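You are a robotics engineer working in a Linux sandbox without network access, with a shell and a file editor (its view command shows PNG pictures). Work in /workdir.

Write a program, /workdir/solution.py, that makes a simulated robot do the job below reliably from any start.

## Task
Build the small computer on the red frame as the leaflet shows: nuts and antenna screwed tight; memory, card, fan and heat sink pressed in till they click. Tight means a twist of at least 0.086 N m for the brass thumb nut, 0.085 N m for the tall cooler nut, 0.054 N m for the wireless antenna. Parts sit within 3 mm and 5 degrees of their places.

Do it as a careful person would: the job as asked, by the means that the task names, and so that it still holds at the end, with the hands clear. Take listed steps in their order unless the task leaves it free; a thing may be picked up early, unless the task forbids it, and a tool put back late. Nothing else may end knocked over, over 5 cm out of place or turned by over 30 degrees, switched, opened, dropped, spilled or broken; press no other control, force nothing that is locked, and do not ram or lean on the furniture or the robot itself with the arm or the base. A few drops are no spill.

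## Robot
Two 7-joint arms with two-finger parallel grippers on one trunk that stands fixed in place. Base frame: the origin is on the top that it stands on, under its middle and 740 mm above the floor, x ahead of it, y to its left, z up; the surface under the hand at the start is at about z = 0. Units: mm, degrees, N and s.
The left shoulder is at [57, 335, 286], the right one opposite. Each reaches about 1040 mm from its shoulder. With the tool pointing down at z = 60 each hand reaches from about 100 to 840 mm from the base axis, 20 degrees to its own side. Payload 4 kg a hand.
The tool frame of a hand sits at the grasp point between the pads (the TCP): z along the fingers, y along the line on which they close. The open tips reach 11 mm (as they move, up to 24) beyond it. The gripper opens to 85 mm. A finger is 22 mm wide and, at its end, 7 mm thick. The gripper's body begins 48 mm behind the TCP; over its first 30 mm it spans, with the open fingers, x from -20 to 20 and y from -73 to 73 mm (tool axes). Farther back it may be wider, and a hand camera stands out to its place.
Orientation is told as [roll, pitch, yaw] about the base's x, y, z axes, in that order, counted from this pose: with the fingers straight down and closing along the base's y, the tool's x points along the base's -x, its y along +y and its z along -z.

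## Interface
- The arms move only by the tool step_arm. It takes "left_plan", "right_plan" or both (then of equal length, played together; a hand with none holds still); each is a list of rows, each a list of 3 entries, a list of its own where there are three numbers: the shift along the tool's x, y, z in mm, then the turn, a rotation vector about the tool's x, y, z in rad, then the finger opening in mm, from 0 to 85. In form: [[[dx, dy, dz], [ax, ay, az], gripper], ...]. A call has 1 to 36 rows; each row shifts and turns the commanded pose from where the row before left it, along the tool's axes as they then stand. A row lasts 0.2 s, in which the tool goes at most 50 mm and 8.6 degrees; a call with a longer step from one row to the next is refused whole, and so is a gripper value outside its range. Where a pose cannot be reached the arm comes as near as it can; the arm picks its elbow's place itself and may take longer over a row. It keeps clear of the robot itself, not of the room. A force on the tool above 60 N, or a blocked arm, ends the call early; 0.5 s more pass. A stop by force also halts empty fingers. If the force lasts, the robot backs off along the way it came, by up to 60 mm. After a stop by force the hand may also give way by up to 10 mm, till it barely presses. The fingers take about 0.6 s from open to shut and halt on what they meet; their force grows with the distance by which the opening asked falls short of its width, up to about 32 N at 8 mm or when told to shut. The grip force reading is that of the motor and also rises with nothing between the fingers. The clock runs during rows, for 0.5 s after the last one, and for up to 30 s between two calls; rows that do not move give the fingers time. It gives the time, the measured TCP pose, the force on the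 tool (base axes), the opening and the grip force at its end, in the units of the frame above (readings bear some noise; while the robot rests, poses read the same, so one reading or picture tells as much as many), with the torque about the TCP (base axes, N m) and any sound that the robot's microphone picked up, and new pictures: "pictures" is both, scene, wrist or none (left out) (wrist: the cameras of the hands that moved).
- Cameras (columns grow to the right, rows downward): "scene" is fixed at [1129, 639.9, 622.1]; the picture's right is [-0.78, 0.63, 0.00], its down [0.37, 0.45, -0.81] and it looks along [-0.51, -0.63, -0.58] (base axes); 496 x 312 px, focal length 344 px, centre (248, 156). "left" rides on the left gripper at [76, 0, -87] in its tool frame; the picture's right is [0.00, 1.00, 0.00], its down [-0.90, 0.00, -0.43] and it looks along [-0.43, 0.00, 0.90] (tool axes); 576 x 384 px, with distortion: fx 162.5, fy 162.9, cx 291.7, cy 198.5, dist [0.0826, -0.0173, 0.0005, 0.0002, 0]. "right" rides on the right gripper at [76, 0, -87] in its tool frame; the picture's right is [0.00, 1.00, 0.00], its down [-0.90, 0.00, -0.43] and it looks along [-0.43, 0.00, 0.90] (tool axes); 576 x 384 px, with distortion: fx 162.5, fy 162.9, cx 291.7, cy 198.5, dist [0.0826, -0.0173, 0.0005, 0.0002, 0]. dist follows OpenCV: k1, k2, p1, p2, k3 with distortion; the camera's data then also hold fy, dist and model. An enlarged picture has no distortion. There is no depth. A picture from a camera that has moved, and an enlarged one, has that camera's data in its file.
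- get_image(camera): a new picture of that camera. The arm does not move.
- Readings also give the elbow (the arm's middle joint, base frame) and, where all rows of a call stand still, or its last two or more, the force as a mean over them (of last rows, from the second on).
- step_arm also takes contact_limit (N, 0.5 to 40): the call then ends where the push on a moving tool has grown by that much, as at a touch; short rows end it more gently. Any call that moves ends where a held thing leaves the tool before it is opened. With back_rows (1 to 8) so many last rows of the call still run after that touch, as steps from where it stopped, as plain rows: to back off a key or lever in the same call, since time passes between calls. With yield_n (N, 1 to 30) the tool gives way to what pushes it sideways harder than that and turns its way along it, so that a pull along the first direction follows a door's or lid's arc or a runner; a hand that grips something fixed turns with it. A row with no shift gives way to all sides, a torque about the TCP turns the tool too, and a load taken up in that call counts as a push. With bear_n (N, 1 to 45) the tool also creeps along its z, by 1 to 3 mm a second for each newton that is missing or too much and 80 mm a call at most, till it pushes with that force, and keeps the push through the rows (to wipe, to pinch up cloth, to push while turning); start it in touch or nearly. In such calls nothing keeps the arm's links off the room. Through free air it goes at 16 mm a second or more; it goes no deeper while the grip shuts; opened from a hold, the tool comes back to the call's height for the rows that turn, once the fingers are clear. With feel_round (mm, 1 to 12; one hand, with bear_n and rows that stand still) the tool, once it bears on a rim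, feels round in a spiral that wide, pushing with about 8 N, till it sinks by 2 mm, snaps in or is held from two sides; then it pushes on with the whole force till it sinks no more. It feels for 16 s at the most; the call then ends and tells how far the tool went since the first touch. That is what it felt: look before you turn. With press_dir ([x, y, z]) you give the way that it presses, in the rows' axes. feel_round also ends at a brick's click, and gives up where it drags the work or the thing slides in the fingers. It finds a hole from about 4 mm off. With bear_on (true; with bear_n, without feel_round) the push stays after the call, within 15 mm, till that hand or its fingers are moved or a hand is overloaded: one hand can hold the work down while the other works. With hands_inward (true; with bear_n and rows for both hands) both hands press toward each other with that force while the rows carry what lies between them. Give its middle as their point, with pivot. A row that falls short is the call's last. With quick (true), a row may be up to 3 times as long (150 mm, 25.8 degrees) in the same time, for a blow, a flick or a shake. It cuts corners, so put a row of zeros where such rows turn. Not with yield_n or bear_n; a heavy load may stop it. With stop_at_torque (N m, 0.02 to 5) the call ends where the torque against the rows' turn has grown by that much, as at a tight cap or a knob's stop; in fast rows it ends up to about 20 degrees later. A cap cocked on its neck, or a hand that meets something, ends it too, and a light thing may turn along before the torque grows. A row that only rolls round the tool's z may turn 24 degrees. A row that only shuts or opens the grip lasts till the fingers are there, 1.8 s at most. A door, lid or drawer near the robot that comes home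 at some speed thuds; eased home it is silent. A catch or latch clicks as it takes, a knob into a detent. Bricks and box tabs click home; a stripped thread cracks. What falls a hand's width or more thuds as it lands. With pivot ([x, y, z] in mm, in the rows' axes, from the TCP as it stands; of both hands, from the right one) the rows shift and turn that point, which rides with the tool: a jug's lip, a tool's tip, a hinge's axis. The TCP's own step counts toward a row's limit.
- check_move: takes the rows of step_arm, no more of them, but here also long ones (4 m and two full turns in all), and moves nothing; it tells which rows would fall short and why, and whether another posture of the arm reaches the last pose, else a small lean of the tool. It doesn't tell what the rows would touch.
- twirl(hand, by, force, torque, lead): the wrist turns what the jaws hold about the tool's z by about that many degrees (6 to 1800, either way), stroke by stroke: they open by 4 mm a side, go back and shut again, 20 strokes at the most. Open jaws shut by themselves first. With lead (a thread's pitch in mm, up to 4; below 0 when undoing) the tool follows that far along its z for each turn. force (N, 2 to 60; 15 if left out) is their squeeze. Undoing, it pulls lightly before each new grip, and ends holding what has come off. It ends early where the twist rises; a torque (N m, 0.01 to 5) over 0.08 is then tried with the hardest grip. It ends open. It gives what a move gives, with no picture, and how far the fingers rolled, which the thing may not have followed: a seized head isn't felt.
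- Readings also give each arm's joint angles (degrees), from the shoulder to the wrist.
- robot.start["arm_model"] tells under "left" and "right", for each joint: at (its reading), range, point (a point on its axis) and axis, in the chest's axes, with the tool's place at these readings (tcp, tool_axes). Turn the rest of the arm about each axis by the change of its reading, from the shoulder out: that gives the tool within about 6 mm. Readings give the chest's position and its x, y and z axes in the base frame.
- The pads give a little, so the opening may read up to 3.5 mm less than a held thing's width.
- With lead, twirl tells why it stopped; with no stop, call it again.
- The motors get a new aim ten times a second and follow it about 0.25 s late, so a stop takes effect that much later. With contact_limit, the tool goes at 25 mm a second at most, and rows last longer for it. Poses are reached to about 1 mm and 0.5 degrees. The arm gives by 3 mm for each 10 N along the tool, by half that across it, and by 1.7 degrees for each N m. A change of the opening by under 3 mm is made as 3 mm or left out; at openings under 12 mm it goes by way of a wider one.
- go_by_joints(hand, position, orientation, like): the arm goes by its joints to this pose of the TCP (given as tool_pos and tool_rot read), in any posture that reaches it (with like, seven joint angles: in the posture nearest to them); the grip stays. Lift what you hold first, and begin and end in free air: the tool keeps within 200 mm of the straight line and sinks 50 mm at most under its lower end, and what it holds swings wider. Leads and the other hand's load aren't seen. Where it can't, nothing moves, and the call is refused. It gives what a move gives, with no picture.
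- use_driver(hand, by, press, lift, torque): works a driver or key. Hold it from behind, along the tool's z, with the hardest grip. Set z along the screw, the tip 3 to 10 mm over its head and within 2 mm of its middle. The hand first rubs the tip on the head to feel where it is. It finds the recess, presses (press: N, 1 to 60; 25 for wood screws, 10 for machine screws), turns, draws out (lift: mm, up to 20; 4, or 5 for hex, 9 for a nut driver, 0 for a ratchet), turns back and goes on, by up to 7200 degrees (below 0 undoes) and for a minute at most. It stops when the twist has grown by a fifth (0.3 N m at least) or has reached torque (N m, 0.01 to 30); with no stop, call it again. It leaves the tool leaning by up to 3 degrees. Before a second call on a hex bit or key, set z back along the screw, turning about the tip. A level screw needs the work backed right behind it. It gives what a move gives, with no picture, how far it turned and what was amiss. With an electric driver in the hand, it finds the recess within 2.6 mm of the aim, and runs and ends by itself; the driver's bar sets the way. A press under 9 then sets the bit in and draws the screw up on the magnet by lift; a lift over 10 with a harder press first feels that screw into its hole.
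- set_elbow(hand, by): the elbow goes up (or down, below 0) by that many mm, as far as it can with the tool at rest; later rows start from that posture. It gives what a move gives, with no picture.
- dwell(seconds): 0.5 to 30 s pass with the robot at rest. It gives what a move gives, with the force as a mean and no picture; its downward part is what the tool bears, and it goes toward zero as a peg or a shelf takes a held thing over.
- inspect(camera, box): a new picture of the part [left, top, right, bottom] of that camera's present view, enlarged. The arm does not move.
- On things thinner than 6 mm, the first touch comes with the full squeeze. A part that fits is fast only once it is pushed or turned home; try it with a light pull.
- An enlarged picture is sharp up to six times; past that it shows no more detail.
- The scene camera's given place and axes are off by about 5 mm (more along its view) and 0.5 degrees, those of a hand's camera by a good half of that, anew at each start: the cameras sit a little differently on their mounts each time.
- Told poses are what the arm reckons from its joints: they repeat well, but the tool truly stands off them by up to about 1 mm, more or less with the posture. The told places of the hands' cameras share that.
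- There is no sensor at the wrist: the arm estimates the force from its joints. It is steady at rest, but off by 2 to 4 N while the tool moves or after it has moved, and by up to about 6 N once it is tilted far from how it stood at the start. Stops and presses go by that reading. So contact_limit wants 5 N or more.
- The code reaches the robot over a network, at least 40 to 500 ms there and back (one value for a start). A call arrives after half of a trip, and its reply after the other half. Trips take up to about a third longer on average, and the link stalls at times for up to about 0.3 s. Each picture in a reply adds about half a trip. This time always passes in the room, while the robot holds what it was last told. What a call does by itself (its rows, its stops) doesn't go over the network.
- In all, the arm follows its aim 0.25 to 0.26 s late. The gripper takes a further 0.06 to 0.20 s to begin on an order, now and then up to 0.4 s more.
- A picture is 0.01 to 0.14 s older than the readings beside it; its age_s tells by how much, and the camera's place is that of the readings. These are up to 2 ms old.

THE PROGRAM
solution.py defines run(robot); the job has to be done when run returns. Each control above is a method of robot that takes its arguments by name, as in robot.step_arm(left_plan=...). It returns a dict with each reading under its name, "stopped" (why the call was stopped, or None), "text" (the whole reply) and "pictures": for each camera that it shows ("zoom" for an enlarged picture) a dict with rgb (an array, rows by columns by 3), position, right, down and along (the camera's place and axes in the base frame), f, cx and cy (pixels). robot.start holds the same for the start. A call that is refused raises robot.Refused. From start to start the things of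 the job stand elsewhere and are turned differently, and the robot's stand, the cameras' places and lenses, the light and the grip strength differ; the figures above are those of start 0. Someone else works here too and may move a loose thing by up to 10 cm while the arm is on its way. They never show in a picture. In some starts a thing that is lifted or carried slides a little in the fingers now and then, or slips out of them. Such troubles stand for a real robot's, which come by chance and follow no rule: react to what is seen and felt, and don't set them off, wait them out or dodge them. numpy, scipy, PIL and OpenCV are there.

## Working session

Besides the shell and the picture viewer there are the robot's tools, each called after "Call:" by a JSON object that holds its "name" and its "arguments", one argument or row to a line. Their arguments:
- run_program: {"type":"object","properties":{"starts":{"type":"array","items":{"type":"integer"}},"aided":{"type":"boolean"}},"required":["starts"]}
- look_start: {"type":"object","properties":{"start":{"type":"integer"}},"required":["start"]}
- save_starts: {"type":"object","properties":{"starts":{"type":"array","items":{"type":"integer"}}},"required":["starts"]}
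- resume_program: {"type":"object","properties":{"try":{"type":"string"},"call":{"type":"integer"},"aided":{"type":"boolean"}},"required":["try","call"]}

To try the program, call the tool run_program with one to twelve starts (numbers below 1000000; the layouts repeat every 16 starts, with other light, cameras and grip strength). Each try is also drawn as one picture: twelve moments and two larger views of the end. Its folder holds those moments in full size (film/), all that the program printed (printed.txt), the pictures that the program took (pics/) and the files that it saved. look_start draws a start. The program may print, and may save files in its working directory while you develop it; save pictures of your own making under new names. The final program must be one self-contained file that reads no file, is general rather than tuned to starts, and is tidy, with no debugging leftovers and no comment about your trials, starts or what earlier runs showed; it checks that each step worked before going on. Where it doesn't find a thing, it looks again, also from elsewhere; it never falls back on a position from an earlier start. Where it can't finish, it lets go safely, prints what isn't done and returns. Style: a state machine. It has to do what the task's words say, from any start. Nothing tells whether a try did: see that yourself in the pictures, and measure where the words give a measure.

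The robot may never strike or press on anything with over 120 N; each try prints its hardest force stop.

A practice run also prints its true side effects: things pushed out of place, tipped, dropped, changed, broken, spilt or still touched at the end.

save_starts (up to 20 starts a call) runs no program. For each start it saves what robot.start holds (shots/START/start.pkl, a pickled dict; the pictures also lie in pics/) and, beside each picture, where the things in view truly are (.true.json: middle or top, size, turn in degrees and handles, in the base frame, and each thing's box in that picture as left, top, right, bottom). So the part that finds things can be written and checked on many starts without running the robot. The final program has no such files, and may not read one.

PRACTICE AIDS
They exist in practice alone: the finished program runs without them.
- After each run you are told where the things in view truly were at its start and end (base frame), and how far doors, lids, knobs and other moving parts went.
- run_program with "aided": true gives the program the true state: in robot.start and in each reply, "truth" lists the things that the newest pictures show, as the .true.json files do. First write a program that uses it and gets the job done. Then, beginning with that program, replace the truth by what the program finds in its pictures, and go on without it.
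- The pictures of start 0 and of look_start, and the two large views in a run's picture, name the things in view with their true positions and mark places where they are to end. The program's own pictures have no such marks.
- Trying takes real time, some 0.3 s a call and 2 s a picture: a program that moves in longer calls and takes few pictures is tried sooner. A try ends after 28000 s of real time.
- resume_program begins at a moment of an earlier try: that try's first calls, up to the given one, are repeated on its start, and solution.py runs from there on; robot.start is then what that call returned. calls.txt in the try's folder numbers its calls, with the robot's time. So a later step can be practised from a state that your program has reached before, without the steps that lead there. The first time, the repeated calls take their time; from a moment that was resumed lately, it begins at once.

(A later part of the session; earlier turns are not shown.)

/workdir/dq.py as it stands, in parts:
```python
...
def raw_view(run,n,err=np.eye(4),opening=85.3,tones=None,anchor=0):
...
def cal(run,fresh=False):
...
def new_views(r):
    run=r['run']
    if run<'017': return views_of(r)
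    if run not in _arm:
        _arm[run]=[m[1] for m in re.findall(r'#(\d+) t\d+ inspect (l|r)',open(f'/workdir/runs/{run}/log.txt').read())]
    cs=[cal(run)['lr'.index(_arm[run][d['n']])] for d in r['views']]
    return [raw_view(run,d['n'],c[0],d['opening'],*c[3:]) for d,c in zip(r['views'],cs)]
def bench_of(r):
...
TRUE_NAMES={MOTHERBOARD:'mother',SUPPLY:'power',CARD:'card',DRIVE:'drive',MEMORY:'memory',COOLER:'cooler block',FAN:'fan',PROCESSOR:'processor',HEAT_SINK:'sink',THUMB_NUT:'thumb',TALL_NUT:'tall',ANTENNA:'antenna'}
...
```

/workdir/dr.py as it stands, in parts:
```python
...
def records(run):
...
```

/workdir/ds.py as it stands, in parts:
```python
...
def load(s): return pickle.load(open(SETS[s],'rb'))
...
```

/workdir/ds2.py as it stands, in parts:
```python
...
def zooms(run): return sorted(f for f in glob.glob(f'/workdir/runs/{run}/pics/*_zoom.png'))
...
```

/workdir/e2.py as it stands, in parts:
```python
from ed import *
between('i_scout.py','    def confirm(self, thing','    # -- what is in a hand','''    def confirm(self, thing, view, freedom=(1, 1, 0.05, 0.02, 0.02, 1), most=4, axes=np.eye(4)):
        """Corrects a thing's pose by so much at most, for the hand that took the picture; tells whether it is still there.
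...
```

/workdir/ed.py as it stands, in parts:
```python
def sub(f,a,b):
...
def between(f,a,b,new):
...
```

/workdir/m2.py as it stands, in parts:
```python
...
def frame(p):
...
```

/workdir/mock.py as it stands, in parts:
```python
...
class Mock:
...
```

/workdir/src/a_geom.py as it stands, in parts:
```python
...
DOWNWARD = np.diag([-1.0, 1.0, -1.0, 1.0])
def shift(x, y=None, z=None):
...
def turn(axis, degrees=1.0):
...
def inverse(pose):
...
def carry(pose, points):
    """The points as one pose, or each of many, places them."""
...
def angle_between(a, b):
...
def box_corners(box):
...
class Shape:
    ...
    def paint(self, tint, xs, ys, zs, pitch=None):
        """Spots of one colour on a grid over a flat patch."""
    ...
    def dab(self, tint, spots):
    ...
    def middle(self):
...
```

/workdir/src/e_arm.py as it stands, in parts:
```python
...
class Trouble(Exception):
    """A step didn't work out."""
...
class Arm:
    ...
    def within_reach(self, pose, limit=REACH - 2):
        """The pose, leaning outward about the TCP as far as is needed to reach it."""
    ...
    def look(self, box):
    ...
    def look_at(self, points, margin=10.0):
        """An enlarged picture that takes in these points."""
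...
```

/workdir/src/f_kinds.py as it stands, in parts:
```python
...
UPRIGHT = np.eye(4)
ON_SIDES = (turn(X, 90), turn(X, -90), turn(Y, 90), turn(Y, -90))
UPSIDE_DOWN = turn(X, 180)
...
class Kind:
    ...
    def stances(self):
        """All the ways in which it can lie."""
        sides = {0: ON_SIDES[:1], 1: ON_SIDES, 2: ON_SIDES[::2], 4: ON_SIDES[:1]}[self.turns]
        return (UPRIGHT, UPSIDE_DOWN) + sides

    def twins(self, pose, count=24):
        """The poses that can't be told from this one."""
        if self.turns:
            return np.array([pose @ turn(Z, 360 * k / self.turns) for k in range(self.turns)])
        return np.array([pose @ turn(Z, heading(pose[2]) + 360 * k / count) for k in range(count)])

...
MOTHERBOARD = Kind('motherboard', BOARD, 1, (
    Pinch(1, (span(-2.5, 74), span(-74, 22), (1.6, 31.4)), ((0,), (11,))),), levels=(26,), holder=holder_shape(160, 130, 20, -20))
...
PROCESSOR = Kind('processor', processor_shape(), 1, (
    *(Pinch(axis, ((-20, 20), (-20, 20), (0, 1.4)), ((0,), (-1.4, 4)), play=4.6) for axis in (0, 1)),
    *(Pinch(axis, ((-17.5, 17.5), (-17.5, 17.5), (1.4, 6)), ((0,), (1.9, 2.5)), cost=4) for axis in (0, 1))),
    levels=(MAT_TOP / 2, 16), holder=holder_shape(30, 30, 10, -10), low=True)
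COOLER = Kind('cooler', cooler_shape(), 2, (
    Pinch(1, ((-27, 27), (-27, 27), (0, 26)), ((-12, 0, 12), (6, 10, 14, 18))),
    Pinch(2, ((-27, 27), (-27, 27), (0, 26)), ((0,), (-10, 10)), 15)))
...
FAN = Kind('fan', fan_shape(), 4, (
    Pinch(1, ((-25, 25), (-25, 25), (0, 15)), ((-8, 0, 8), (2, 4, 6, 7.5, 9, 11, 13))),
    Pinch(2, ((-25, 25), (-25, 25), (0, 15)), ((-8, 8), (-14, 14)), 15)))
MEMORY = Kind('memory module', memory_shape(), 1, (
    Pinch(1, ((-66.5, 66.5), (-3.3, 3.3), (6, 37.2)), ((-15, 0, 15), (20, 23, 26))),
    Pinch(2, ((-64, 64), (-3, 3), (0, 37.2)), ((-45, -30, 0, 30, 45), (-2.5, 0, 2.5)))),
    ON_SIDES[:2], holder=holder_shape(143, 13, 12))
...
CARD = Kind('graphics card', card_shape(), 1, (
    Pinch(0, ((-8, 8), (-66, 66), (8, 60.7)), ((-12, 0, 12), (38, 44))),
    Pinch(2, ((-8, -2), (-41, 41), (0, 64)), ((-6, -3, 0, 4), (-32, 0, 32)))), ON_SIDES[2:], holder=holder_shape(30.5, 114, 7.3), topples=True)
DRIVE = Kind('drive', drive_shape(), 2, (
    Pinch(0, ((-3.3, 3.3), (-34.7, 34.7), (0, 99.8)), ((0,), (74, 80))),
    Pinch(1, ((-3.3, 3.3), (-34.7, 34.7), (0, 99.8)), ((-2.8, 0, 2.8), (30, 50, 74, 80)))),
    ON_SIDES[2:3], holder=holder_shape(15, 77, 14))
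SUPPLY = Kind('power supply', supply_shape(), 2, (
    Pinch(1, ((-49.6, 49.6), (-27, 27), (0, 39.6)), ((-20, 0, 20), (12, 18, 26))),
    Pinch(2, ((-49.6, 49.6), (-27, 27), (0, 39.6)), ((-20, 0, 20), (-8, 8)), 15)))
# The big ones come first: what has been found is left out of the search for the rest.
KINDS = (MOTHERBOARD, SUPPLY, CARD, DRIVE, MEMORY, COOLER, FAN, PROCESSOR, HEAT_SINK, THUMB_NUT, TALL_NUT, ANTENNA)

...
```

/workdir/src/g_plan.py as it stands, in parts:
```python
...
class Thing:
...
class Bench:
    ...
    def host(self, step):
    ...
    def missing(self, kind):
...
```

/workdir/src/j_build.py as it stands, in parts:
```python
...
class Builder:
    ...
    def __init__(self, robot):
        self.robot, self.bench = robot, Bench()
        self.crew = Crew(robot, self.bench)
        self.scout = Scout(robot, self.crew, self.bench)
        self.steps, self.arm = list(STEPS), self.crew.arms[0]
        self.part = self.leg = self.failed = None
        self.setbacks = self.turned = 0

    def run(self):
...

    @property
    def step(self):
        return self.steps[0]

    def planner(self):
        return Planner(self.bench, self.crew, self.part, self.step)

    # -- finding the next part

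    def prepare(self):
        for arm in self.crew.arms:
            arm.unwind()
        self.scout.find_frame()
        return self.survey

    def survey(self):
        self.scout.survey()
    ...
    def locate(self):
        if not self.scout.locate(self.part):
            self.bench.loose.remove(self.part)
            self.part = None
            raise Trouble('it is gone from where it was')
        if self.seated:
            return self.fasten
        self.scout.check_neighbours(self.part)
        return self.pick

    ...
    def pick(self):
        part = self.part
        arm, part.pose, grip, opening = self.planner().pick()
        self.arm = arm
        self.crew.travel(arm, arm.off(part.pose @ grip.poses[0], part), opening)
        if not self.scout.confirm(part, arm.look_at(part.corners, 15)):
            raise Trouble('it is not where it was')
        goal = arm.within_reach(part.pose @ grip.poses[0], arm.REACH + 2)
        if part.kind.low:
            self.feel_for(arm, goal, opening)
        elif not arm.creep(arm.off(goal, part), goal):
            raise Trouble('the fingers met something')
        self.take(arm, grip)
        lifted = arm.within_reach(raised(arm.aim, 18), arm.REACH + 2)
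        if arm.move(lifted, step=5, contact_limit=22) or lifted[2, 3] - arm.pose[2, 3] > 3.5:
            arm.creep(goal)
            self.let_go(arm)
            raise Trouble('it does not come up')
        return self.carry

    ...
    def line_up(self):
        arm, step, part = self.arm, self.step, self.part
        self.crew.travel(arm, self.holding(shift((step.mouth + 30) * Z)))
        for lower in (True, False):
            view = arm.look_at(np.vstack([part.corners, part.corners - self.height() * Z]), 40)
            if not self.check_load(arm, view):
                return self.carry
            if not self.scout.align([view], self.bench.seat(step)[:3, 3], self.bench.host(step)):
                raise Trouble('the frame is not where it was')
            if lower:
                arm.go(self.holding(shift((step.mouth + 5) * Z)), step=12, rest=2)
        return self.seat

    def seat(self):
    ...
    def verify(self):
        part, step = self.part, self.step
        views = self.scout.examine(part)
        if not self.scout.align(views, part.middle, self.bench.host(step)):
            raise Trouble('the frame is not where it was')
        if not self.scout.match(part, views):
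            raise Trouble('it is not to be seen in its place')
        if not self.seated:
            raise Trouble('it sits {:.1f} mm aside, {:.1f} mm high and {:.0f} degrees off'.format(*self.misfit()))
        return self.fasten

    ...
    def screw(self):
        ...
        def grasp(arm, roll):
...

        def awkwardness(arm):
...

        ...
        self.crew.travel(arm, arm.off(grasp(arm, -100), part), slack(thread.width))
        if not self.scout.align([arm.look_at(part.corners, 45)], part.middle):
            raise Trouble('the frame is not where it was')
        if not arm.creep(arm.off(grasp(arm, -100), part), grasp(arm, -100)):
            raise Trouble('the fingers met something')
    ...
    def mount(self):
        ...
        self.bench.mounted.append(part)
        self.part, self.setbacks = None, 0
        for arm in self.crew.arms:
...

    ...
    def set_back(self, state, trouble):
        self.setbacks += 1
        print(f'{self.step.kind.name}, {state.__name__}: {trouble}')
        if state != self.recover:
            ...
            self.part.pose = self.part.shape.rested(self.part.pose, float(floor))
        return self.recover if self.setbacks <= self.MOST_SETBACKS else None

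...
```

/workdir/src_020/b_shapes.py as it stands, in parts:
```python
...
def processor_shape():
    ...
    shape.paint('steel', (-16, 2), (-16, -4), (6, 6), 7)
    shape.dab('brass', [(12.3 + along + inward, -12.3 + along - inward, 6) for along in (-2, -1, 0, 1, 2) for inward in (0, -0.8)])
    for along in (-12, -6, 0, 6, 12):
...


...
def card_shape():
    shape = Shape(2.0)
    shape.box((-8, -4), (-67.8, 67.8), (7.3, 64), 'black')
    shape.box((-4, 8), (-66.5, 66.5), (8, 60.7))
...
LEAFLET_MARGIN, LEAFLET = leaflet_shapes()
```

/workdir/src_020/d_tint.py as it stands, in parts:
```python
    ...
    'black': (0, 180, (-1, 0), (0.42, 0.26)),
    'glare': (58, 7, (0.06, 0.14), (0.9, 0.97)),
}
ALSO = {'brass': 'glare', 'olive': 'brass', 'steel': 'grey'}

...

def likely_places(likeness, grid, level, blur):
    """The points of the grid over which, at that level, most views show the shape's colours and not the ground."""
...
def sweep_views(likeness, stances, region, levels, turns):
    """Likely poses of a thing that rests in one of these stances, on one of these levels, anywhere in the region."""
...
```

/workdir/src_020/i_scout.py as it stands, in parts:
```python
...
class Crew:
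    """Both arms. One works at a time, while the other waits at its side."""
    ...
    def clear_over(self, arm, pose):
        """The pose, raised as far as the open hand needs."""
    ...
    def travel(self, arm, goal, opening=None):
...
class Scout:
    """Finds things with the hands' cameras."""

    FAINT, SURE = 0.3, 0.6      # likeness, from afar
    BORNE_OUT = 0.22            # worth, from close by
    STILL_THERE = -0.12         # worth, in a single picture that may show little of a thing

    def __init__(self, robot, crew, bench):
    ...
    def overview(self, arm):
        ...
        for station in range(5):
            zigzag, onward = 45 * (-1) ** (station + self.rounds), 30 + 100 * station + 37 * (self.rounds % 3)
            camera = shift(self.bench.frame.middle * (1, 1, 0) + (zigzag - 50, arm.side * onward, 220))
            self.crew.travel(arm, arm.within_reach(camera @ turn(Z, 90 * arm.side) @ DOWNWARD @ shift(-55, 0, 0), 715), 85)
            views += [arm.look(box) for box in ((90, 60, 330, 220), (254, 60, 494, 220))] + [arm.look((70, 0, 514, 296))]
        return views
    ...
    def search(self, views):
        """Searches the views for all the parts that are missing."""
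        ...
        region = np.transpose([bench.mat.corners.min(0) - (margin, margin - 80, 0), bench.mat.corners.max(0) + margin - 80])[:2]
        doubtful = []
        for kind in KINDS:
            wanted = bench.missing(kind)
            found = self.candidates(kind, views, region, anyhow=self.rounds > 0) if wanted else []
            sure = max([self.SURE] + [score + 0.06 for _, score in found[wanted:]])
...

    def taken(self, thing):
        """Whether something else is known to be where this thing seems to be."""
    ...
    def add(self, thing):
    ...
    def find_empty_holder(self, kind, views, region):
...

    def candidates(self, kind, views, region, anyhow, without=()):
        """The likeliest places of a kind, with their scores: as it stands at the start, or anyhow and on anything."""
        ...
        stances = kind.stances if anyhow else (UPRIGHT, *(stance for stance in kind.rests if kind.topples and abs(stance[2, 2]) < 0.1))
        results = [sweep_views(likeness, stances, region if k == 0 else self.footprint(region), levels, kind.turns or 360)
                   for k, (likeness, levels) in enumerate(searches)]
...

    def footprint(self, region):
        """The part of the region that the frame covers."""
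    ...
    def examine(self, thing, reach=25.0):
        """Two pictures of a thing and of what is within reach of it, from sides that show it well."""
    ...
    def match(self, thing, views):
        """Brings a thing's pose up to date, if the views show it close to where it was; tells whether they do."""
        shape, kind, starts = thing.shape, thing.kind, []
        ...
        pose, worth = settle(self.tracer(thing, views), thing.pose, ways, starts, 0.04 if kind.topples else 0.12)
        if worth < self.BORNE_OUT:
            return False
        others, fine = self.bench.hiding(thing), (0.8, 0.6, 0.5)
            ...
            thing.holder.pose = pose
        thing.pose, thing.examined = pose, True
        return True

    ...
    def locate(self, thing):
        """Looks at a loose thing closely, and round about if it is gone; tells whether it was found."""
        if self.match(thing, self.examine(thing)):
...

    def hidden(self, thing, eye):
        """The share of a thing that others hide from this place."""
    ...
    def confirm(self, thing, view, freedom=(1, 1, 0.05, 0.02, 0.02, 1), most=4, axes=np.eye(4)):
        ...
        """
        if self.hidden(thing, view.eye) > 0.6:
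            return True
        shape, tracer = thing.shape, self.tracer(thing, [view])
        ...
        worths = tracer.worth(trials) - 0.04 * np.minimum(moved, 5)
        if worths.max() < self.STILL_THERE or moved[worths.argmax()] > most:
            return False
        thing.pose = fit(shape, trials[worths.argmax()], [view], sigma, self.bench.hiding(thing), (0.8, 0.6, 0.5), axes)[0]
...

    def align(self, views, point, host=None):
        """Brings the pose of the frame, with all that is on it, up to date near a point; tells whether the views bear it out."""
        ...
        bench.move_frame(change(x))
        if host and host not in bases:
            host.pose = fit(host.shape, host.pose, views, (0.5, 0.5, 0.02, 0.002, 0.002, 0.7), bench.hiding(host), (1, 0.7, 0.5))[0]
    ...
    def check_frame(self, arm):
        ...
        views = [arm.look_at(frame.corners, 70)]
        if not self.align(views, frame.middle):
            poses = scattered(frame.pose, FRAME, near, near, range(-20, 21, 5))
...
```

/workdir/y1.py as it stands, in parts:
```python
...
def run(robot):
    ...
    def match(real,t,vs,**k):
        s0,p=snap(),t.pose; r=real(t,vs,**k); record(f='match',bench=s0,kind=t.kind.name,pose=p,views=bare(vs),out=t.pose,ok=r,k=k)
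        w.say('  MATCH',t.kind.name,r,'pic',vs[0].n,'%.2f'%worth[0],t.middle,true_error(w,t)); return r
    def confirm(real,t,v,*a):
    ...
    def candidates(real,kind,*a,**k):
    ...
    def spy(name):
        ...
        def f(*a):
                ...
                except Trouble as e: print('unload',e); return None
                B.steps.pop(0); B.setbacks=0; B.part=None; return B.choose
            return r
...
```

View /workdir/v/a.png

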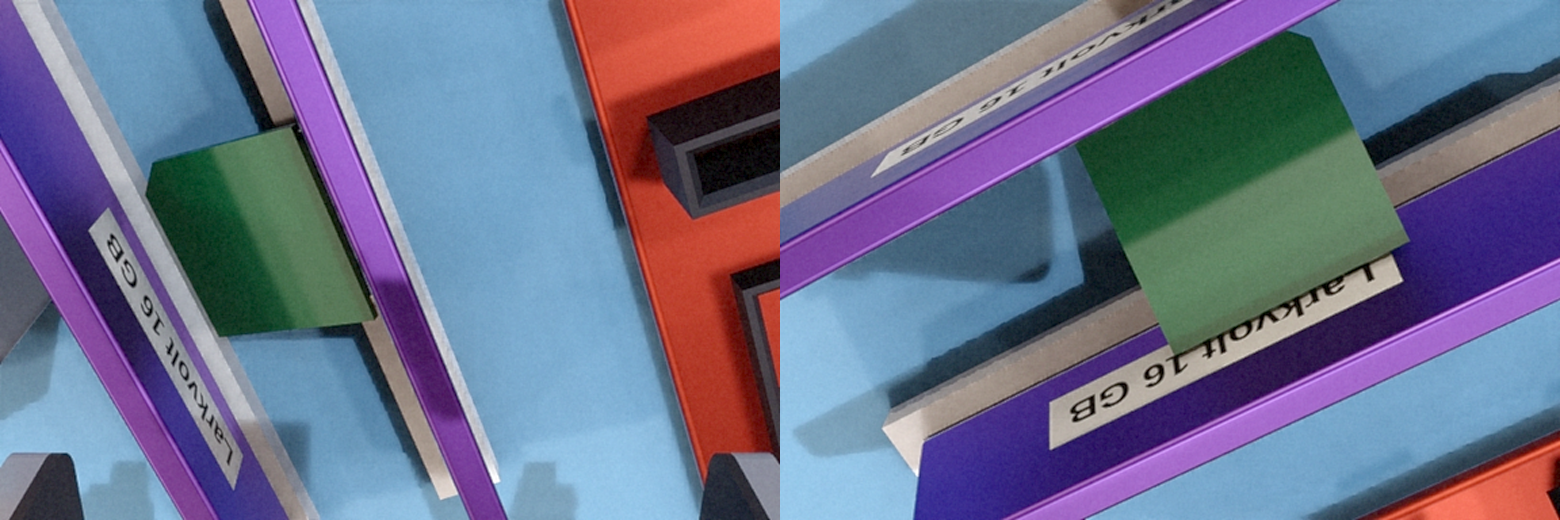

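```bash
cd /workdir && cat > t73.py <<'EOF'
import re,glob,sys,collections,numpy as np
d=collections.defaultdict(lambda:([],[]))
for f in glob.glob(f'runs/{sys.argv[1]}_start*/log.txt'):
    for l in open(f):
        m=re.match(r'  MATCH (.*) (True|False) pic (\d+) (\S+) \[.*?\] err \[(.*?)\]',l)
        if m:
            e=np.hypot(*map(float,m[5].split())); d[m[1]][int(e>4)].append(float(m[4]))
for k,(t,f) in d.items(): print(k,'true n',len(t),'low',sorted(t)[:9],'med',np.median(t),'| false high',sorted(f)[-6:])
EOF
python3 t73.py 020; grep -h "CAND graphics" runs/020_start*/log.txt | cut -c1-260 | head -12; for s in 65 67 68 69 71 72 73 74 75 76 77 78; do grep -m1 "CAND graphics" runs/020_start$s/log.txt | sed -e "s/\[[0-9., -]*\], //g" | cut -c1-200; done
```

```text
motherboard true n 25 low [0.75, 0.76, 0.84, 0.84, 0.87, 0.87, 0.93, 0.94, 0.97] med 1.01 | false high []
brass thumb nut true n 54 low [0.39, 0.42, 0.42, 0.42, 0.42, 0.42, 0.44, 0.45, 0.47] med 0.855 | false high [-0.06, -0.03, -0.03, 0.01, 0.03, 0.09]
power supply true n 29 low [0.55, 0.61, 0.61, 0.61, 0.62, 0.62, 0.64, 0.64, 0.67] med 0.71 | false high [0.2]
heat sink true n 21 low [0.8, 0.83, 0.99, 1.23, 1.27, 1.29, 1.33, 1.37, 1.38] med 1.4 | false high [1.75]
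processor true n 36 low [0.5, 0.51, 0.52, 0.55, 0.6, 0.61, 0.63, 0.64, 0.67] med 0.905 | false high [0.14, 0.15, 0.15, 0.15, 0.15, 0.15]
cooler true n 25 low [0.32, 0.38, 0.39, 0.51, 0.56, 0.58, 0.58, 0.62, 0.69] med 0.78 | false high [-0.42]
tall cooler nut true n 48 low [0.41, 0.42, 0.44, 0.44, 0.45, 0.45, 0.47, 0.48, 0.49] med 0.62 | false high []
drive true n 72 low [0.32, 0.32, 0.33, 0.34, 0.34, 0.36, 0.36, 0.36, 0.36] med 0.48 | false high []
fan true n 13 low [1.19, 1.19, 1.2, 1.24, 1.27, 1.32, 1.32, 1.33, 1.33] med 1.32 | false high []
graphics card true n 20 low [0.31, 0.38, 0.47, 0.62, 0.66, 0.66, 0.66, 0.67, 0.67] med 0.675 | false high [-0.06, -0.01, 0.05, 0.08, 0.16, 0.23]
memory module true n 26 low [0.48, 0.48, 0.48, 0.49, 0.49, 0.49, 0.5, 0.5, 0.5] med 0.53 | false high []
antenna true n 31 low [0.47, 0.48, 0.5, 0.52, 0.54, 0.56, 0.56, 0.56, 0.57] med 0.59 | false high []
  CAND graphics card [('0.70', [484.0, -25.0, 34.0], 'err [-0.5  0.1] fo'), ('0.54', [486.0, 34.0, 37.0], 'err [ 0.5 59.3] fo'), ('0.48', [485.0, -78.0, 38.0], 'err [  0.4 -52.6] '), ('0.46', [490.0, 318.0, 35.0], 'err [  4.6 343. ] ')]
  CAND graphics card [('0.71', [481.0, -219.0, 10.0], 'err [1.5 0.1] foot'), ('0.54', [480.0, -178.0, 10.0], 'err [ 1.  41.3] fo'), ('0.50', [541.0, 239.0, 34.0], 'err [ 62.4 458.3] '), ('0.49', [642.0, -302.0, 14.0], 'err [163.  -82.6] ')]
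  CAND graphics card [('0.74', [357.0, -145.0, 8.0], 'err [0.4 0.1] foot'), ('0.50', [440.0, 246.0, 40.0], 'err [ 83.5 391. ] '), ('0.49', [350.0, -87.0, 9.0], 'err [-6.6 58.1] fo'), ('0.47', [440.0, 199.0, 34.0], 'err [ 82.6 343.9] ')]
  CAND graphics card [('0.70', [497.0, -118.0, 35.0], 'err [-0.1  0.4] fo'), ('0.53', [474.0, -170.0, 34.0], 'err [-22.8 -51.5] '), ('0.50', [542.0, 236.0, 42.0], 'err [ 45.5 354.4] '), ('0.50', [541.0, 275.0, 36.0], 'err [ 43.8 393.2] ')]
  CAND graphics card [('0.72', [435.0, -76.0, 35.0], 'err [ 0.3 -1. ] fo'), ('0.53', [436.0, -14.0, 37.0], 'err [ 1.  61.4] fo'), ('0.52', [442.0, 237.0, 36.0], 'err [  6.7 312.2] '), ('0.51', [436.0, -131.0, 38.0], 'err [  0.8 -55.6] ')]
  CAND graphics card [('0.64', [533.0, -75.0, 39.0], 'err [-2.1 -0.4] fo'), ('0.48', [547.0, -27.0, 39.0], 'err [11.9 47.9] fo'), ('0.46', [755.0, 196.0, 32.0], 'err [219.7 271.4] '), ('0.46', [591.0, -351.0, 33.0], 'err [  56.2 -276.2')]
  CAND graphics card [('0.62', [484.0, -125.0, 36.0], 'err [-1.   0.2] fo'), ('0.55', [498.0, 197.0, 38.0], 'err [ 13.4 322. ] '), ('0.54', [670.0, -263.0, 33.0], 'err [ 185.2 -138.3'), ('0.54', [499.0, 238.0, 39.0], 'err [ 13.6 363.4] ')]
  CAND graphics card [('0.75', [436.0, -123.0, 35.0], 'err [1.4 1.5] foot'), ('0.53', [434.0, -64.0, 33.0], 'err [-0.5 60.5] fo'), ('0.50', [437.0, -169.0, 37.0], 'err [  1.8 -43.7] '), ('0.50', [441.0, 189.0, 36.0], 'err [  6.5 313.7] ')]
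  CAND graphics card [('0.49', [473.0, -140.0, 17.0], 'err [4.8 0.1] foot'), ('0.48', [709.0, -373.0, 11.0], 'err [ 241.1 -232.7'), ('0.48', [404.0, -103.0, 32.0], 'err [-64.   37.3] '), ('0.48', [543.0, -65.0, 36.0], 'err [75.2 74.9] fo')]
  CAND graphics card [('0.69', [342.0, -113.0, 12.0], 'err [-0.5  0.7] fo'), ('0.52', [337.0, -69.0, 15.0], 'err [-4.9 45.3] fo'), ('0.51', [395.0, -9.0, 40.0], 'err [ 53.3 104.5] '), ('0.48', [391.0, 287.0, 41.0], 'err [ 49.  400.8] ')]
  CAND graphics card [('0.74', [536.0, -75.0, 36.0], 'err [ 0.9 -0.4] fo'), ('0.53', [535.0, -14.0, 34.0], 'err [ 0.2 60.8] fo'), ('0.50', [540.0, 272.0, 36.0], 'err [  4.7 346.9] '), ('0.49', [529.0, -131.0, 39.0], 'err [ -6.1 -55.7] ')]
  CAND graphics card [('0.55', [543.0, 283.0, 34.0], 'err [ 13.  519.9] '), ('0.54', [545.0, 243.0, 42.0], 'err [ 15.5 480.3] '), ('0.54', [707.0, -213.0, 33.0], 'err [176.5  23.7] '), ('0.53', [531.0, -236.0, 19.0], 'err [1.4 1.1] foot')]
  CAND graphics card [('0.70', 'err [-0.5  0.1] fo'), ('0.54', 'err [ 0.5 59.3] fo'), ('0.48', 'err [  0.4 -52.6] '), ('0.46', 'err [  4.6 343. ] ')]
  CAND graphics card [('0.71', 'err [1.5 0.1] foot'), ('0.54', 'err [ 1.  41.3] fo'), ('0.50', 'err [ 62.4 458.3] '), ('0.49', 'err [163.  -82.6] ')]
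  CAND graphics card [('0.74', 'err [0.4 0.1] foot'), ('0.50', 'err [ 83.5 391. ] '), ('0.49', 'err [-6.6 58.1] fo'), ('0.47', 'err [ 82.6 343.9] ')]
  CAND graphics card [('0.70', 'err [-0.1  0.4] fo'), ('0.53', 'err [-22.8 -51.5] '), ('0.50', 'err [ 45.5 354.4] '), ('0.50', 'err [ 43.8 393.2] ')]
  CAND graphics card [('0.72', 'err [ 0.3 -1. ] fo'), ('0.53', 'err [ 1.  61.4] fo'), ('0.52', 'err [  6.7 312.2] '), ('0.51', 'err [  0.8 -55.6] ')]
  CAND graphics card [('0.64', 'err [-2.1 -0.4] fo'), ('0.48', 'err [11.9 47.9] fo'), ('0.46', 'err [219.7 271.4] '), ('0.46', 'err [  56.2 -276.2')]
  CAND graphics card [('0.62', 'err [-1.   0.2] fo'), ('0.55', 'err [ 13.4 322. ] '), ('0.54', 'err [ 185.2 -138.3'), ('0.54', 'err [ 13.6 363.4] ')]
  CAND graphics card [('0.75', 'err [1.4 1.5] foot'), ('0.53', 'err [-0.5 60.5] fo'), ('0.50', 'err [  1.8 -43.7] '), ('0.50', 'err [  6.5 313.7] ')]
  CAND graphics card [('0.49', 'err [4.8 0.1] foot'), ('0.48', 'err [ 241.1 -232.7'), ('0.48', 'err [-64.   37.3] '), ('0.48', 'err [75.2 74.9] fo')]
  CAND graphics card [('0.69', 'err [-0.5  0.7] fo'), ('0.52', 'err [-4.9 45.3] fo'), ('0.51', 'err [ 53.3 104.5] '), ('0.48', 'err [ 49.  400.8] ')]
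  CAND graphics card [('0.74', 'err [ 0.9 -0.4] fo'), ('0.53', 'err [ 0.2 60.8] fo'), ('0.50', 'err [  4.7 346.9] '), ('0.49', 'err [ -6.1 -55.7] ')]
  CAND graphics card [('0.55', 'err [ 13.  519.9] '), ('0.54', 'err [ 15.5 480.3] '), ('0.54', 'err [176.5  23.7] '), ('0.53', 'err [1.4 1.1] foot')]
```

```bash
cd /workdir && OMP_NUM_THREADS=1 python3 t71.py 020_start78 530 -237 14 25 40 110
```

```text
(no output)
```

View /workdir/v/a.png

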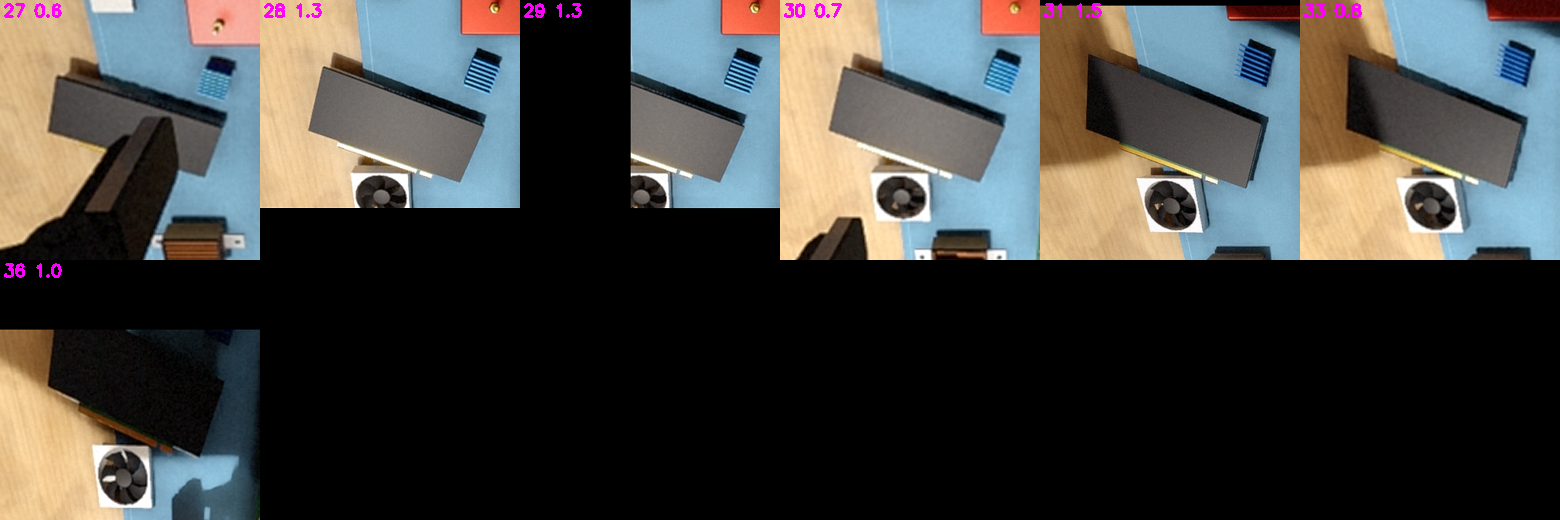

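```bash
cd /workdir && cat > e3.py <<'EOF'
from ed import *
sub('d_tint.py',"    'glare':","    'dark': (0, 180, (0.3, 0.18), (0.7, 0.55)),\n    'glare':")
sub('d_tint.py',"'steel': 'grey'}","'steel': 'grey', 'dark': 'black'}")
sub('b_shapes.py',"(7.3, 64), 'black')","(7.3, 64), 'dark')")
sub('b_shapes.py',"    shape.dab('brass', [(12.3 + along","    shape.paint('green', (-18, 14), (-14, 18), (0, 0), 5)\n    shape.dab('brass', [(12.3 + along")
between('f_kinds.py','        """All the ways in which it can lie."""','    def twins(','''        """The ways in which it can lie, other than on a thin edge."""
        others = np.array([UPSIDE_DOWN, *{0: ON_SIDES[:1], 1: ON_SIDES, 2: ON_SIDES[::2], 4: ON_SIDES[:1]}[self.turns]])
        sizes = np.ptp(carry(others, box_corners(self.shape.bounds)), axis=1)
        return UPRIGHT, *others[sizes[:, 2] < 4.2 * sizes[:, :2].min(1)]

''')
sub('f_kinds.py',"KINDS = (MOTHERBOARD, SUPPLY, CARD, DRIVE, MEMORY, COOLER, FAN,","KINDS = (MOTHERBOARD, SUPPLY, DRIVE, MEMORY, CARD, COOLER, FAN,")
sub('i_scout.py','''    FAINT, SURE = 0.3, 0.6      # likeness, from afar
    BORNE_OUT = 0.22            # worth, from close by
    STILL_THERE = -0.12         # worth, in a single picture that may show little of a thing
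''','''    FAINT, SURE = 0.3, 0.6          # likeness, from afar
    BORNE_OUT, PLAIN = 0.22, 0.36   # worth, from close by
    STILL_THERE = -0.12             # worth, in a single picture that may show little of a thing
''')
between('i_scout.py',"            zigzag, onward = 45","            views += [arm.look(box)",'''            ahead = (-70, -170, -20, -120)[self.rounds % 4] + 65 * (-1) ** (station + self.rounds)
            camera = shift(self.bench.frame.middle * (1, 1, 0) + (ahead, arm.side * (30 + 100 * station + 37 * (self.rounds % 3)), 220))
            pose = arm.within_reach(camera @ turn(Z, 90 * arm.side) @ DOWNWARD @ shift(-55, 0, 0), 715)
            self.crew.travel(arm, self.crew.clear_over(arm, pose), 85)
''')
between('i_scout.py',"        doubtful = []\n","    def taken(",'''        doubtful = {kind: [] for kind in KINDS}
        for kind in KINDS:
            wanted = bench.missing(kind)
            found = self.candidates(kind, views, region, anyhow=self.rounds > 0) if wanted else []
            sure = np.inf if self.rounds else max([self.SURE] + [score + 0.06 for _, score in found[wanted:]])
            for pose, score in found:
                (self.add if score > sure else doubtful[kind].append)(Thing(kind.shape, pose, kind))
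            if kind is PROCESSOR and not self.rounds:
                self.find_empty_holder(CARD, views, region)
        self.rounds += 1
        for kind, things in doubtful.items():
            for thing in itertools.islice(self.sift(itertools.filterfalse(self.taken, things)), bench.missing(kind)):
                self.add(thing)

    def sift(self, things):
        """Looks closely at things that may be there. Yields each that plainly is, and at last those that seem to be."""
        worths = {}
        for thing in things:
            worth = self.match(thing, self.examine(thing))
            if worth > self.PLAIN and not self.taken(thing):
                yield thing
            elif worth:
                worths[thing] = worth
        yield from itertools.filterfalse(self.taken, sorted(worths, key=worths.get, reverse=True))

''')
between('i_scout.py',"        results = [sweep_views(likeness, stances, region if","    def footprint(",'''        lists = []
        for likeness, levels in searches:
            poses, scores = sweep_views(likeness, stances, self.footprint(region) if lists else region, levels, kind.turns or 360)
            lists.append(unlike(kind.shape, zip(poses[scores > self.FAINT], scores)))
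        # The scores of one search say little about those of another, so the searches take turns.
        return unlike(kind.shape, filter(None, itertools.chain(*itertools.zip_longest(*lists))))[:8]

''')
sub('d_tint.py','def likely_places(','''def unlike(shape, scored):
    """Of these poses with their scores, the first at each place."""
    kept = []
    for pose, score in scored:
        if all(np.linalg.norm(carry(pose - other, shape.middle)) > max(shape.radius / 2, 14) for other, _ in kept):
            kept.append((pose, score))
    return kept


def likely_places(''')
sub('i_scout.py','''if the views show it close to where it was; tells whether they do."""''','''if the views show it close to where it was; returns its worth then, else 0."""''')
sub('i_scout.py','''        if worth < self.BORNE_OUT:
            return False''','''        if worth < self.BORNE_OUT:
            return 0''')
sub('i_scout.py','''        thing.pose, thing.examined = pose, True
        return True''','''        thing.pose, thing.examined = pose, True
        return worth''')
between('i_scout.py','''        """Looks at a loose thing closely, and round''',"    def hidden(",'''        """Looks at a loose thing closely, and round about if it is gone; returns it as it now lies, or None."""
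        if self.match(thing, self.examine(thing)):
            return thing
        views = self.examine(thing, 125)
        self.bench.loose.remove(thing)
        found = self.candidates(thing.kind, views, thing.middle[:2, None] + (-125, 125), True, thing.holder)
        thing = next(self.sift(replace(thing, pose=pose, examined=True) for pose, _ in found), None)
        self.bench.loose += [thing] * bool(thing)
        return thing

''')
sub('i_scout.py',"def candidates(self, kind, views, region, anyhow, without=()):","def candidates(self, kind, views, region, anyhow, *without):")
sub('i_scout.py',"self.candidates(kind, views, region, anyhow=self.rounds > 0)","self.candidates(kind, views, region, self.rounds > 0)")
sub('i_scout.py',"        if self.hidden(thing, view.eye) > 0.6:\n","        hidden = self.hidden(thing, view.eye)\n        if hidden > 0.6:\n")
sub('i_scout.py',"moved[worths.argmax()] > most:\n            return False","moved[worths.argmax()] > most:\n            return hidden > 0.3")
sub('j_build.py','''        if not self.scout.locate(self.part):
            self.bench.loose.remove(self.part)
            self.part = None
            raise''','''        part, self.part = self.part, None
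        self.part = self.scout.locate(part)
        if not self.part:
            raise''')
sub('j_build.py',"        self.setbacks = self.turned = 0\n","        self.setbacks, self.turned = [], 0\n")
sub('j_build.py',"self.part, self.setbacks = None, 0","self.part, self.setbacks = None, []")
sub('j_build.py',"        self.setbacks += 1\n","        self.setbacks.append(str(trouble))\n")
sub('j_build.py',"if self.setbacks <= self.MOST_SETBACKS","if len(self.setbacks) <= self.MOST_SETBACKS")
sub('j_build.py','''    # -- finding the next part
''','''    def doubt(self, what):
        """A setback for what one poor picture seems to show, unless that has just been looked into."""
        if self.setbacks[-1:] != [what]:
            raise Trouble(what)

    def align(self, views, point):
        if not self.scout.align(views, point, self.bench.host(self.step)):
            self.doubt('the frame is not where it was')

    # -- finding the next part
''')
sub('j_build.py',"            raise Trouble('it is not where it was')","            self.doubt('it is not where it was')")
sub('j_build.py','''            if not self.scout.align([view], self.bench.seat(step)[:3, 3], self.bench.host(step)):
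                raise Trouble('the frame is not where it was')
''','''            self.align([view], self.bench.seat(step)[:3, 3])
''')
sub('j_build.py','''        part, step = self.part, self.step
        views = self.scout.examine(part)
        if not self.scout.align(views, part.middle, self.bench.host(step)):
            raise Trouble('the frame is not where it was')
        if not self.scout.match(part, views):''','''        views = self.scout.examine(self.part)
        self.align(views, self.part.middle)
        if not self.scout.match(self.part, views):''')
sub('j_build.py','''        if not self.scout.align([arm.look_at(part.corners, 45)], part.middle):
            raise Trouble('the frame is not where it was')
''','''        self.align([arm.look_at(part.corners, 45)], part.middle)
''')
sub('i_scout.py',"def align(self, views, point, host=None):","def align(self, views, point, host):")
sub('i_scout.py',"        if host and host not in bases:","        if host not in bases:")
s=open('/workdir/src/i_scout.py').read().replace("self.align(views, frame.middle)","self.align(views, frame.middle, frame)"); open('/workdir/src/i_scout.py','w').write(s)
EOF
cat ed.py; PYTHONPATH=/workdir python3 e3.py && sed -i "s/B.steps.pop(0); B.setbacks=0/B.steps.pop(0); B.setbacks=[]/; s/w.say('  MATCH',t.kind.name,r,/w.say('  MATCH',t.kind.name,bool(r),/" y1.py && ./build.sh && grep -n "def carry" -A8 src/a_geom.py; cat mock.py | head -80; cat t16.py
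```

```text
def sub(f,a,b):
    f='/workdir/src/'+f if not f.startswith('/') else f
    s=open(f).read(); assert s.count(a)==1,(f,a,s.count(a)); open(f,'w').write(s.replace(a,b))
def between(f,a,b,new):
    f='/workdir/src/'+f if not f.startswith('/') else f
    s=open(f).read(); assert s.count(a)==1,(a,s.count(a)); i=s.index(a); j=s.index(b,i+1) if b else len(s); open(f,'w').write(s[:i]+new+s[j:])
37:def carry(pose, points):
38-    """The points as one pose, or each of many, places them."""
39-    origin = pose[..., :3, 3]
40-    return np.asarray(points, float) @ pose[..., :3, :3].swapaxes(-1, -2) + (origin[..., None, :] if np.ndim(points) > 1 else origin)
41-
42-
43-def dot(a, b):
44-    return (a * b).sum(-1)
45-
"""A kinematic stand-in for the robot, to catch errors before a real try."""
from ds import *
class Mock:
    class Refused(Exception): pass
    def __init__(s,k):
        s.start=pickle.load(open(f'/workdir/shots/{k%16}/start.pkl','rb')); s.arms={n:Arm(s,n) for n in('left','right')}
        s.pose={n:a.pose for n,a in s.arms.items()}; s.w=dict(left=85,right=85); s.t=0; s.j={n:a.roll for n,a in s.arms.items()}; s.calls=0
    def reply(s):
        r=dict(time=s.t,text='',stopped=None,pictures={}); s.calls+=1
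        for n,T in s.pose.items():
            r[n+'_tool_pos']=T[:3,3].tolist(); r[n+'_tool_rot']=Rotation.from_matrix(T[:3,:3]@DOWNWARD[:3,:3]).as_euler('xyz',degrees=True).tolist()
            r[n+'_grip_width']=s.w[n]; r[n+'_force']=[0,0,0]; r[n+'_joint angles']=[0]*6+[s.j[n]*s.arms[n].side]
        return r
    def step_arm(s,**k):
        for n in s.pose:
            rows=k.get(n+'_plan')
            if rows is None: continue
            assert 1<=len(rows)<=36
            for d,a,g in rows:
                assert np.linalg.norm(d)<=50 and 0<=g<=85 and (np.degrees(np.linalg.norm(a))<=8.6 or (abs(a[0])+abs(a[1])==0 and np.degrees(abs(a[2]))<=24)),(d,a,g)
                s.pose[n]=s.pose[n]@shift(d)@turn(np.degrees(a)); s.w[n]=g; s.t+=.2
                st,tw,be,ro=s.arms[n].posture(s.pose[n]); s.j[n]+=wrapped(ro-s.j[n])
                if st>735 or st<250 or abs(s.j[n])>170 or be<12 or be>120: print('  LIMIT',n,s.pose[n][:3,3].round(),np.round([st,tw,be,s.j[n]]))
        s.t+=.8; return s.reply()
    def go_by_joints(s,hand,position,orientation,like):
        T=shift(position); T[:3,:3]=Rotation.from_euler('xyz',orientation,degrees=True).as_matrix()@DOWNWARD[:3,:3]; s.pose[hand]=T; s.j[hand]=s.arms[hand].posture(T)[3]; return s.reply()
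    def inspect(s,camera,box):
        assert 0<=box[0]<box[2]<=576 and 0<=box[1]<box[3]<=384,box
        c=s.pose[camera]@Arm.MOUNT; r=s.reply()
        r['pictures']['zoom']=dict(rgb=np.zeros((384,576,3),np.uint8),f=300,cx=288,cy=192,position=c[:3,3],down=c[:3,1],along=c[:3,2]); return r
from bn import *
Arm.GIVE=np.zeros(3)
class M2(Mock):
    def step_arm(s,**k):
        B=s.B; a=B.arm; n=a.name; stop=None; rows=k.get(n+'_plan'); heard=''
        r=Mock.step_arm(s,**k)
        for h in B.crew.arms:
            if s.w[h.name]==0 and B.part is not None and s.state in('pick','pass_on','line_up','seat','put_down','carry','unload') :
                s.w[h.name]=h.load.grip.widths[0] if h.load else s.width
        if a.load and s.state in('seat','put_down') and rows:
            z=(s.pose[n]@a.load.pose)[2,3]; fl=B.bench.seat(B.step)[2,3]+B.step.rest if s.state=='seat' else B.leg.pose[2,3]
            if z<fl: s.pose[n]=raised(s.pose[n],fl-z); stop='contact' if 'contact_limit' in k else None
        if s.state=='feel_for' and s.w[n]==0 and rows:
            over=carry(s.pose[n],(tip_reach(0)-1.3)*Z)[2]-B.part.corners[:,2].max()
            if over<0: s.pose[n]=raised(s.pose[n],-over); stop='contact'
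        if s.state in('seat','press') and rows and 'bear_n' in k and (s.state=='press' or s.k%2): heard='heard: snap'
        # hands apart?
        L,R=s.pose['left'],s.pose['right']
        if within((inverse(L)@R)[None],skin(hand_solids(float(s.w['right'])),14),hand_solids(float(s.w['left'])),3)[0]: print('  HANDS TOUCH',s.state)
        r=s.reply(); r['stopped']=stop; r['text']=heard; return r
    def twirl(s,hand,**k):
        s.t+=12; r=s.reply(); r['text']='stopped: the twist at the wrist rose to the torque asked for'; return r
    def inspect(s,camera,box): s.pics+=1; return Mock.inspect(s,camera,box)
for L in [int(a) for a in sys.argv[1:]]:
    m=M2(L); m.k=L; m.pics=0; m.state=''; B=m.B=Builder(m); _,b,_,_=bench_of(L); t0=time.process_time(); sc=B.scout
    def survey(): B.bench.__dict__.update(b.__dict__)
    sc.survey=survey; sc.find_frame=lambda:None
    def stub(name,result):
        real=getattr(sc,name)
        def f(*a,**k):
            keep=[(t,t.pose) for t in B.bench.things()]; ld=[(h.load,h.load.pose) for h in B.crew.arms if h.load]
            if L==0: real(*a,**k)
            for t,p in keep: t.pose=p
            for l,p in ld: l.pose=p
            return result
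        setattr(sc,name,f)
    for n,r in(('match',True),('confirm',True),('follow',(0,0)),('align',True)): stub(n,r)
    def spy(name):
        real=getattr(Builder,name)
        def f(*a):
            m.state=name
            if name=='take' and B.part.kind.low: print('  cpu grip off by',gap(a[0].pose,B.part.pose@a[1].poses[0]).round(1),a[1].widths,a[0].name,round(angle_between(a[0].pose[:3,2],-Z)))
            if name=='take': m.state='pick'; m.width=a[1].widths[0]
            return real(B,*a)
        f.__name__=name; setattr(B,name,f)
    for n in 'locate pick feel_for take carry put_down pass_on line_up seat verify press screw mount recover unload'.split(): spy(n)
    B.run(); print(L,'t %.0f calls %d pics %d cpu %.0f rss %d'%(m.t,m.calls/2,m.pics,time.process_time()-t0,rss()),flush=True)
```

```bash
cd /workdir && cat > e3.py <<'EOF'
from ed import *
sub('j_build.py',"        if not self.part:\n            raise Trouble('it is gone","        if self.part is not part:\n            raise Trouble('it is gone")
EOF
PYTHONPATH=/workdir python3 e3.py && ./build.sh && cat > dv.py <<'EOF'
from dq import *
class Run:
    def __init__(s,run):
        s.run=run; s.recs=records(run); s.log=open(f'/workdir/runs/{run}/log.txt').read(); s.z=zooms(run)
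        s.arm=[m[1] for m in re.findall(r'#(\d+) t\d+ inspect (l|r)',s.log)]; s.cal={}
        for r in s.recs:
            for v in r['views']:
                a=s.arm[v['n']]
                if a not in s.cal: s.cal[a]=(inverse(v['told'])@v['pose'],v['tones'],v['told'][:3,3]-json.load(open(s.z[v['n']][:-4]+'.json'))['position'])
    def view(s,n): e,t,a=s.cal[s.arm[n]]; return raw_view(s.run,n,e,85.3,t,a)
    def survey(s,first): return [s.view(first+k) for k in range(30) if k%3!=2]
    def first_survey(s): return [s.view(f+k) for f in (5,25) for k in range(15) if k%3!=2]
    def truth(s):
        seen={}
        for r in s.recs:
            for t in r['truth']: 
                if not any(np.linalg.norm(np.subtract(t['centre'],u['centre']))<8 for u in seen.setdefault(t['name'],[])): seen[t['name']].append(t)
        return [t for v in seen.values() for t in v]
def scout_for(b): m=Mock(0); c=Crew(m,b); return Scout(m,c,b)
def show(kind,found,truth):
    ts=[t for t in truth if TRUE_NAMES[kind] in t['name']]; out=[]
    for p,c in found:
        m=carry(p,kind.shape.middle); t=min(ts,key=lambda t:np.linalg.norm(m-t['centre'])); d=np.linalg.norm(m-t['centre'])
        out.append('%.2f%s'%(c,'*%.0fmm/%.0f:%d'%(d,angle_between(p[:3,2],Z),t['tilt']) if d<20 else ''))
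    return ' '.join(out)
EOF
cat > t74.py <<'EOF'
from dv import *
for s in sys.argv[2:]:
    R=Run(f'{sys.argv[1]}_start{s}'); b0,_=bench_of(R.recs[0]); b=Bench(b0.frame,b0.mat); b.fixtures=[t for t in b0.fixtures if t.shape is LEAFLET]
    sc=scout_for(b); real=sc.candidates; T=R.truth(); out=[]
    def cand(kind,*a): r=real(kind,*a); out.append(kind.name.split()[-1]+' '+show(kind,r[:1+b.missing(kind)+(kind is CARD)],T)); return r
    sc.candidates=cand; sc.sift=lambda things:iter(()); t0=time.process_time(); sc.search(R.first_survey()); print(s,'%.0fs'%(time.process_time()-t0),' | '.join(out[2:5]),flush=True)
EOF
export OMP_NUM_THREADS=1; (python3 t74.py 020 65 67 68 69 71 72 > v/o1.txt 2>&1 &) ; python3 t74.py 020 73 74 75 76 77 78; sleep 5; cat v/o1.txt
```

```text
73 23s drive 0.65*1mm/0:0 0.60*3mm/1:0 0.45 | module 0.69*5mm/8:0 0.65*1mm/2:0 0.51 | card 0.70*1mm/1:0 0.55 0.53
74 22s drive 0.81*0mm/0:0 0.78*1mm/0:0 0.53 | module 0.70*2mm/2:0 0.68*1mm/3:0 0.53 | card 0.74*2mm/4:0 0.56 0.54
75 20s drive 0.80*1mm/0:0 0.76*1mm/1:0 0.43 | module 0.68*2mm/3:0 0.64*2mm/3:0 0.49 | card 0.54*5mm/81:70 0.51 0.50
76 21s drive 0.79*1mm/0:0 0.77*1mm/0:0 0.44 | module 0.75*2mm/2:0 0.74*3mm/3:0 0.55 | card 0.71*1mm/97:97 0.51 0.49
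77 22s drive 0.81*0mm/0:0 0.79*0mm/0:0 0.45 | module 0.72*0mm/1:0 0.71*2mm/5:0 0.54 | card 0.75*3mm/6:0 0.57 0.54
78 24s drive 0.69*1mm/0:0 0.68*4mm/4:0 0.40 | module 0.66*3mm/2:0 0.65*1mm/2:0 0.49 | card 0.60*1mm/93:90 0.57 0.54
65 22s drive 0.80*1mm/1:0 0.76*1mm/0:0 0.41 | module 0.72*1mm/1:0 0.65*3mm/5:0 0.54 | card 0.73*2mm/6:0 0.54 0.51
67 22s drive 0.82*1mm/0:0 0.78*1mm/1:0 0.52 | module 0.72*3mm/2:0 0.71*1mm/1:0 0.54 | card 0.74*2mm/90:90 0.57 0.55
68 21s drive 0.80*1mm/0:0 0.77*1mm/0:0 0.43 | module 0.73*2mm/2:0 0.73*2mm/1:0 0.55 | card 0.73*3mm/91:90 0.50 0.49
69 19s drive 0.81*1mm/1:0 0.79*0mm/0:0 0.43 | module 0.74*4mm/6:0 0.72*2mm/6:0 0.55 | card 0.70*1mm/3:6 0.55 0.46
71 22s drive 0.80*1mm/0:0 0.77*1mm/1:0 0.43 | module 0.69*1mm/1:0 0.68*2mm/4:0 0.53 | card 0.72*3mm/4:0 0.55 0.52
72 24s drive 0.57*6mm/6:0 0.55*1mm/0:0 0.33 | module 0.63*2mm/2:0 0.63*2mm/5:0 0.51 | card 0.67*2mm/5:0 0.49 0.48
```

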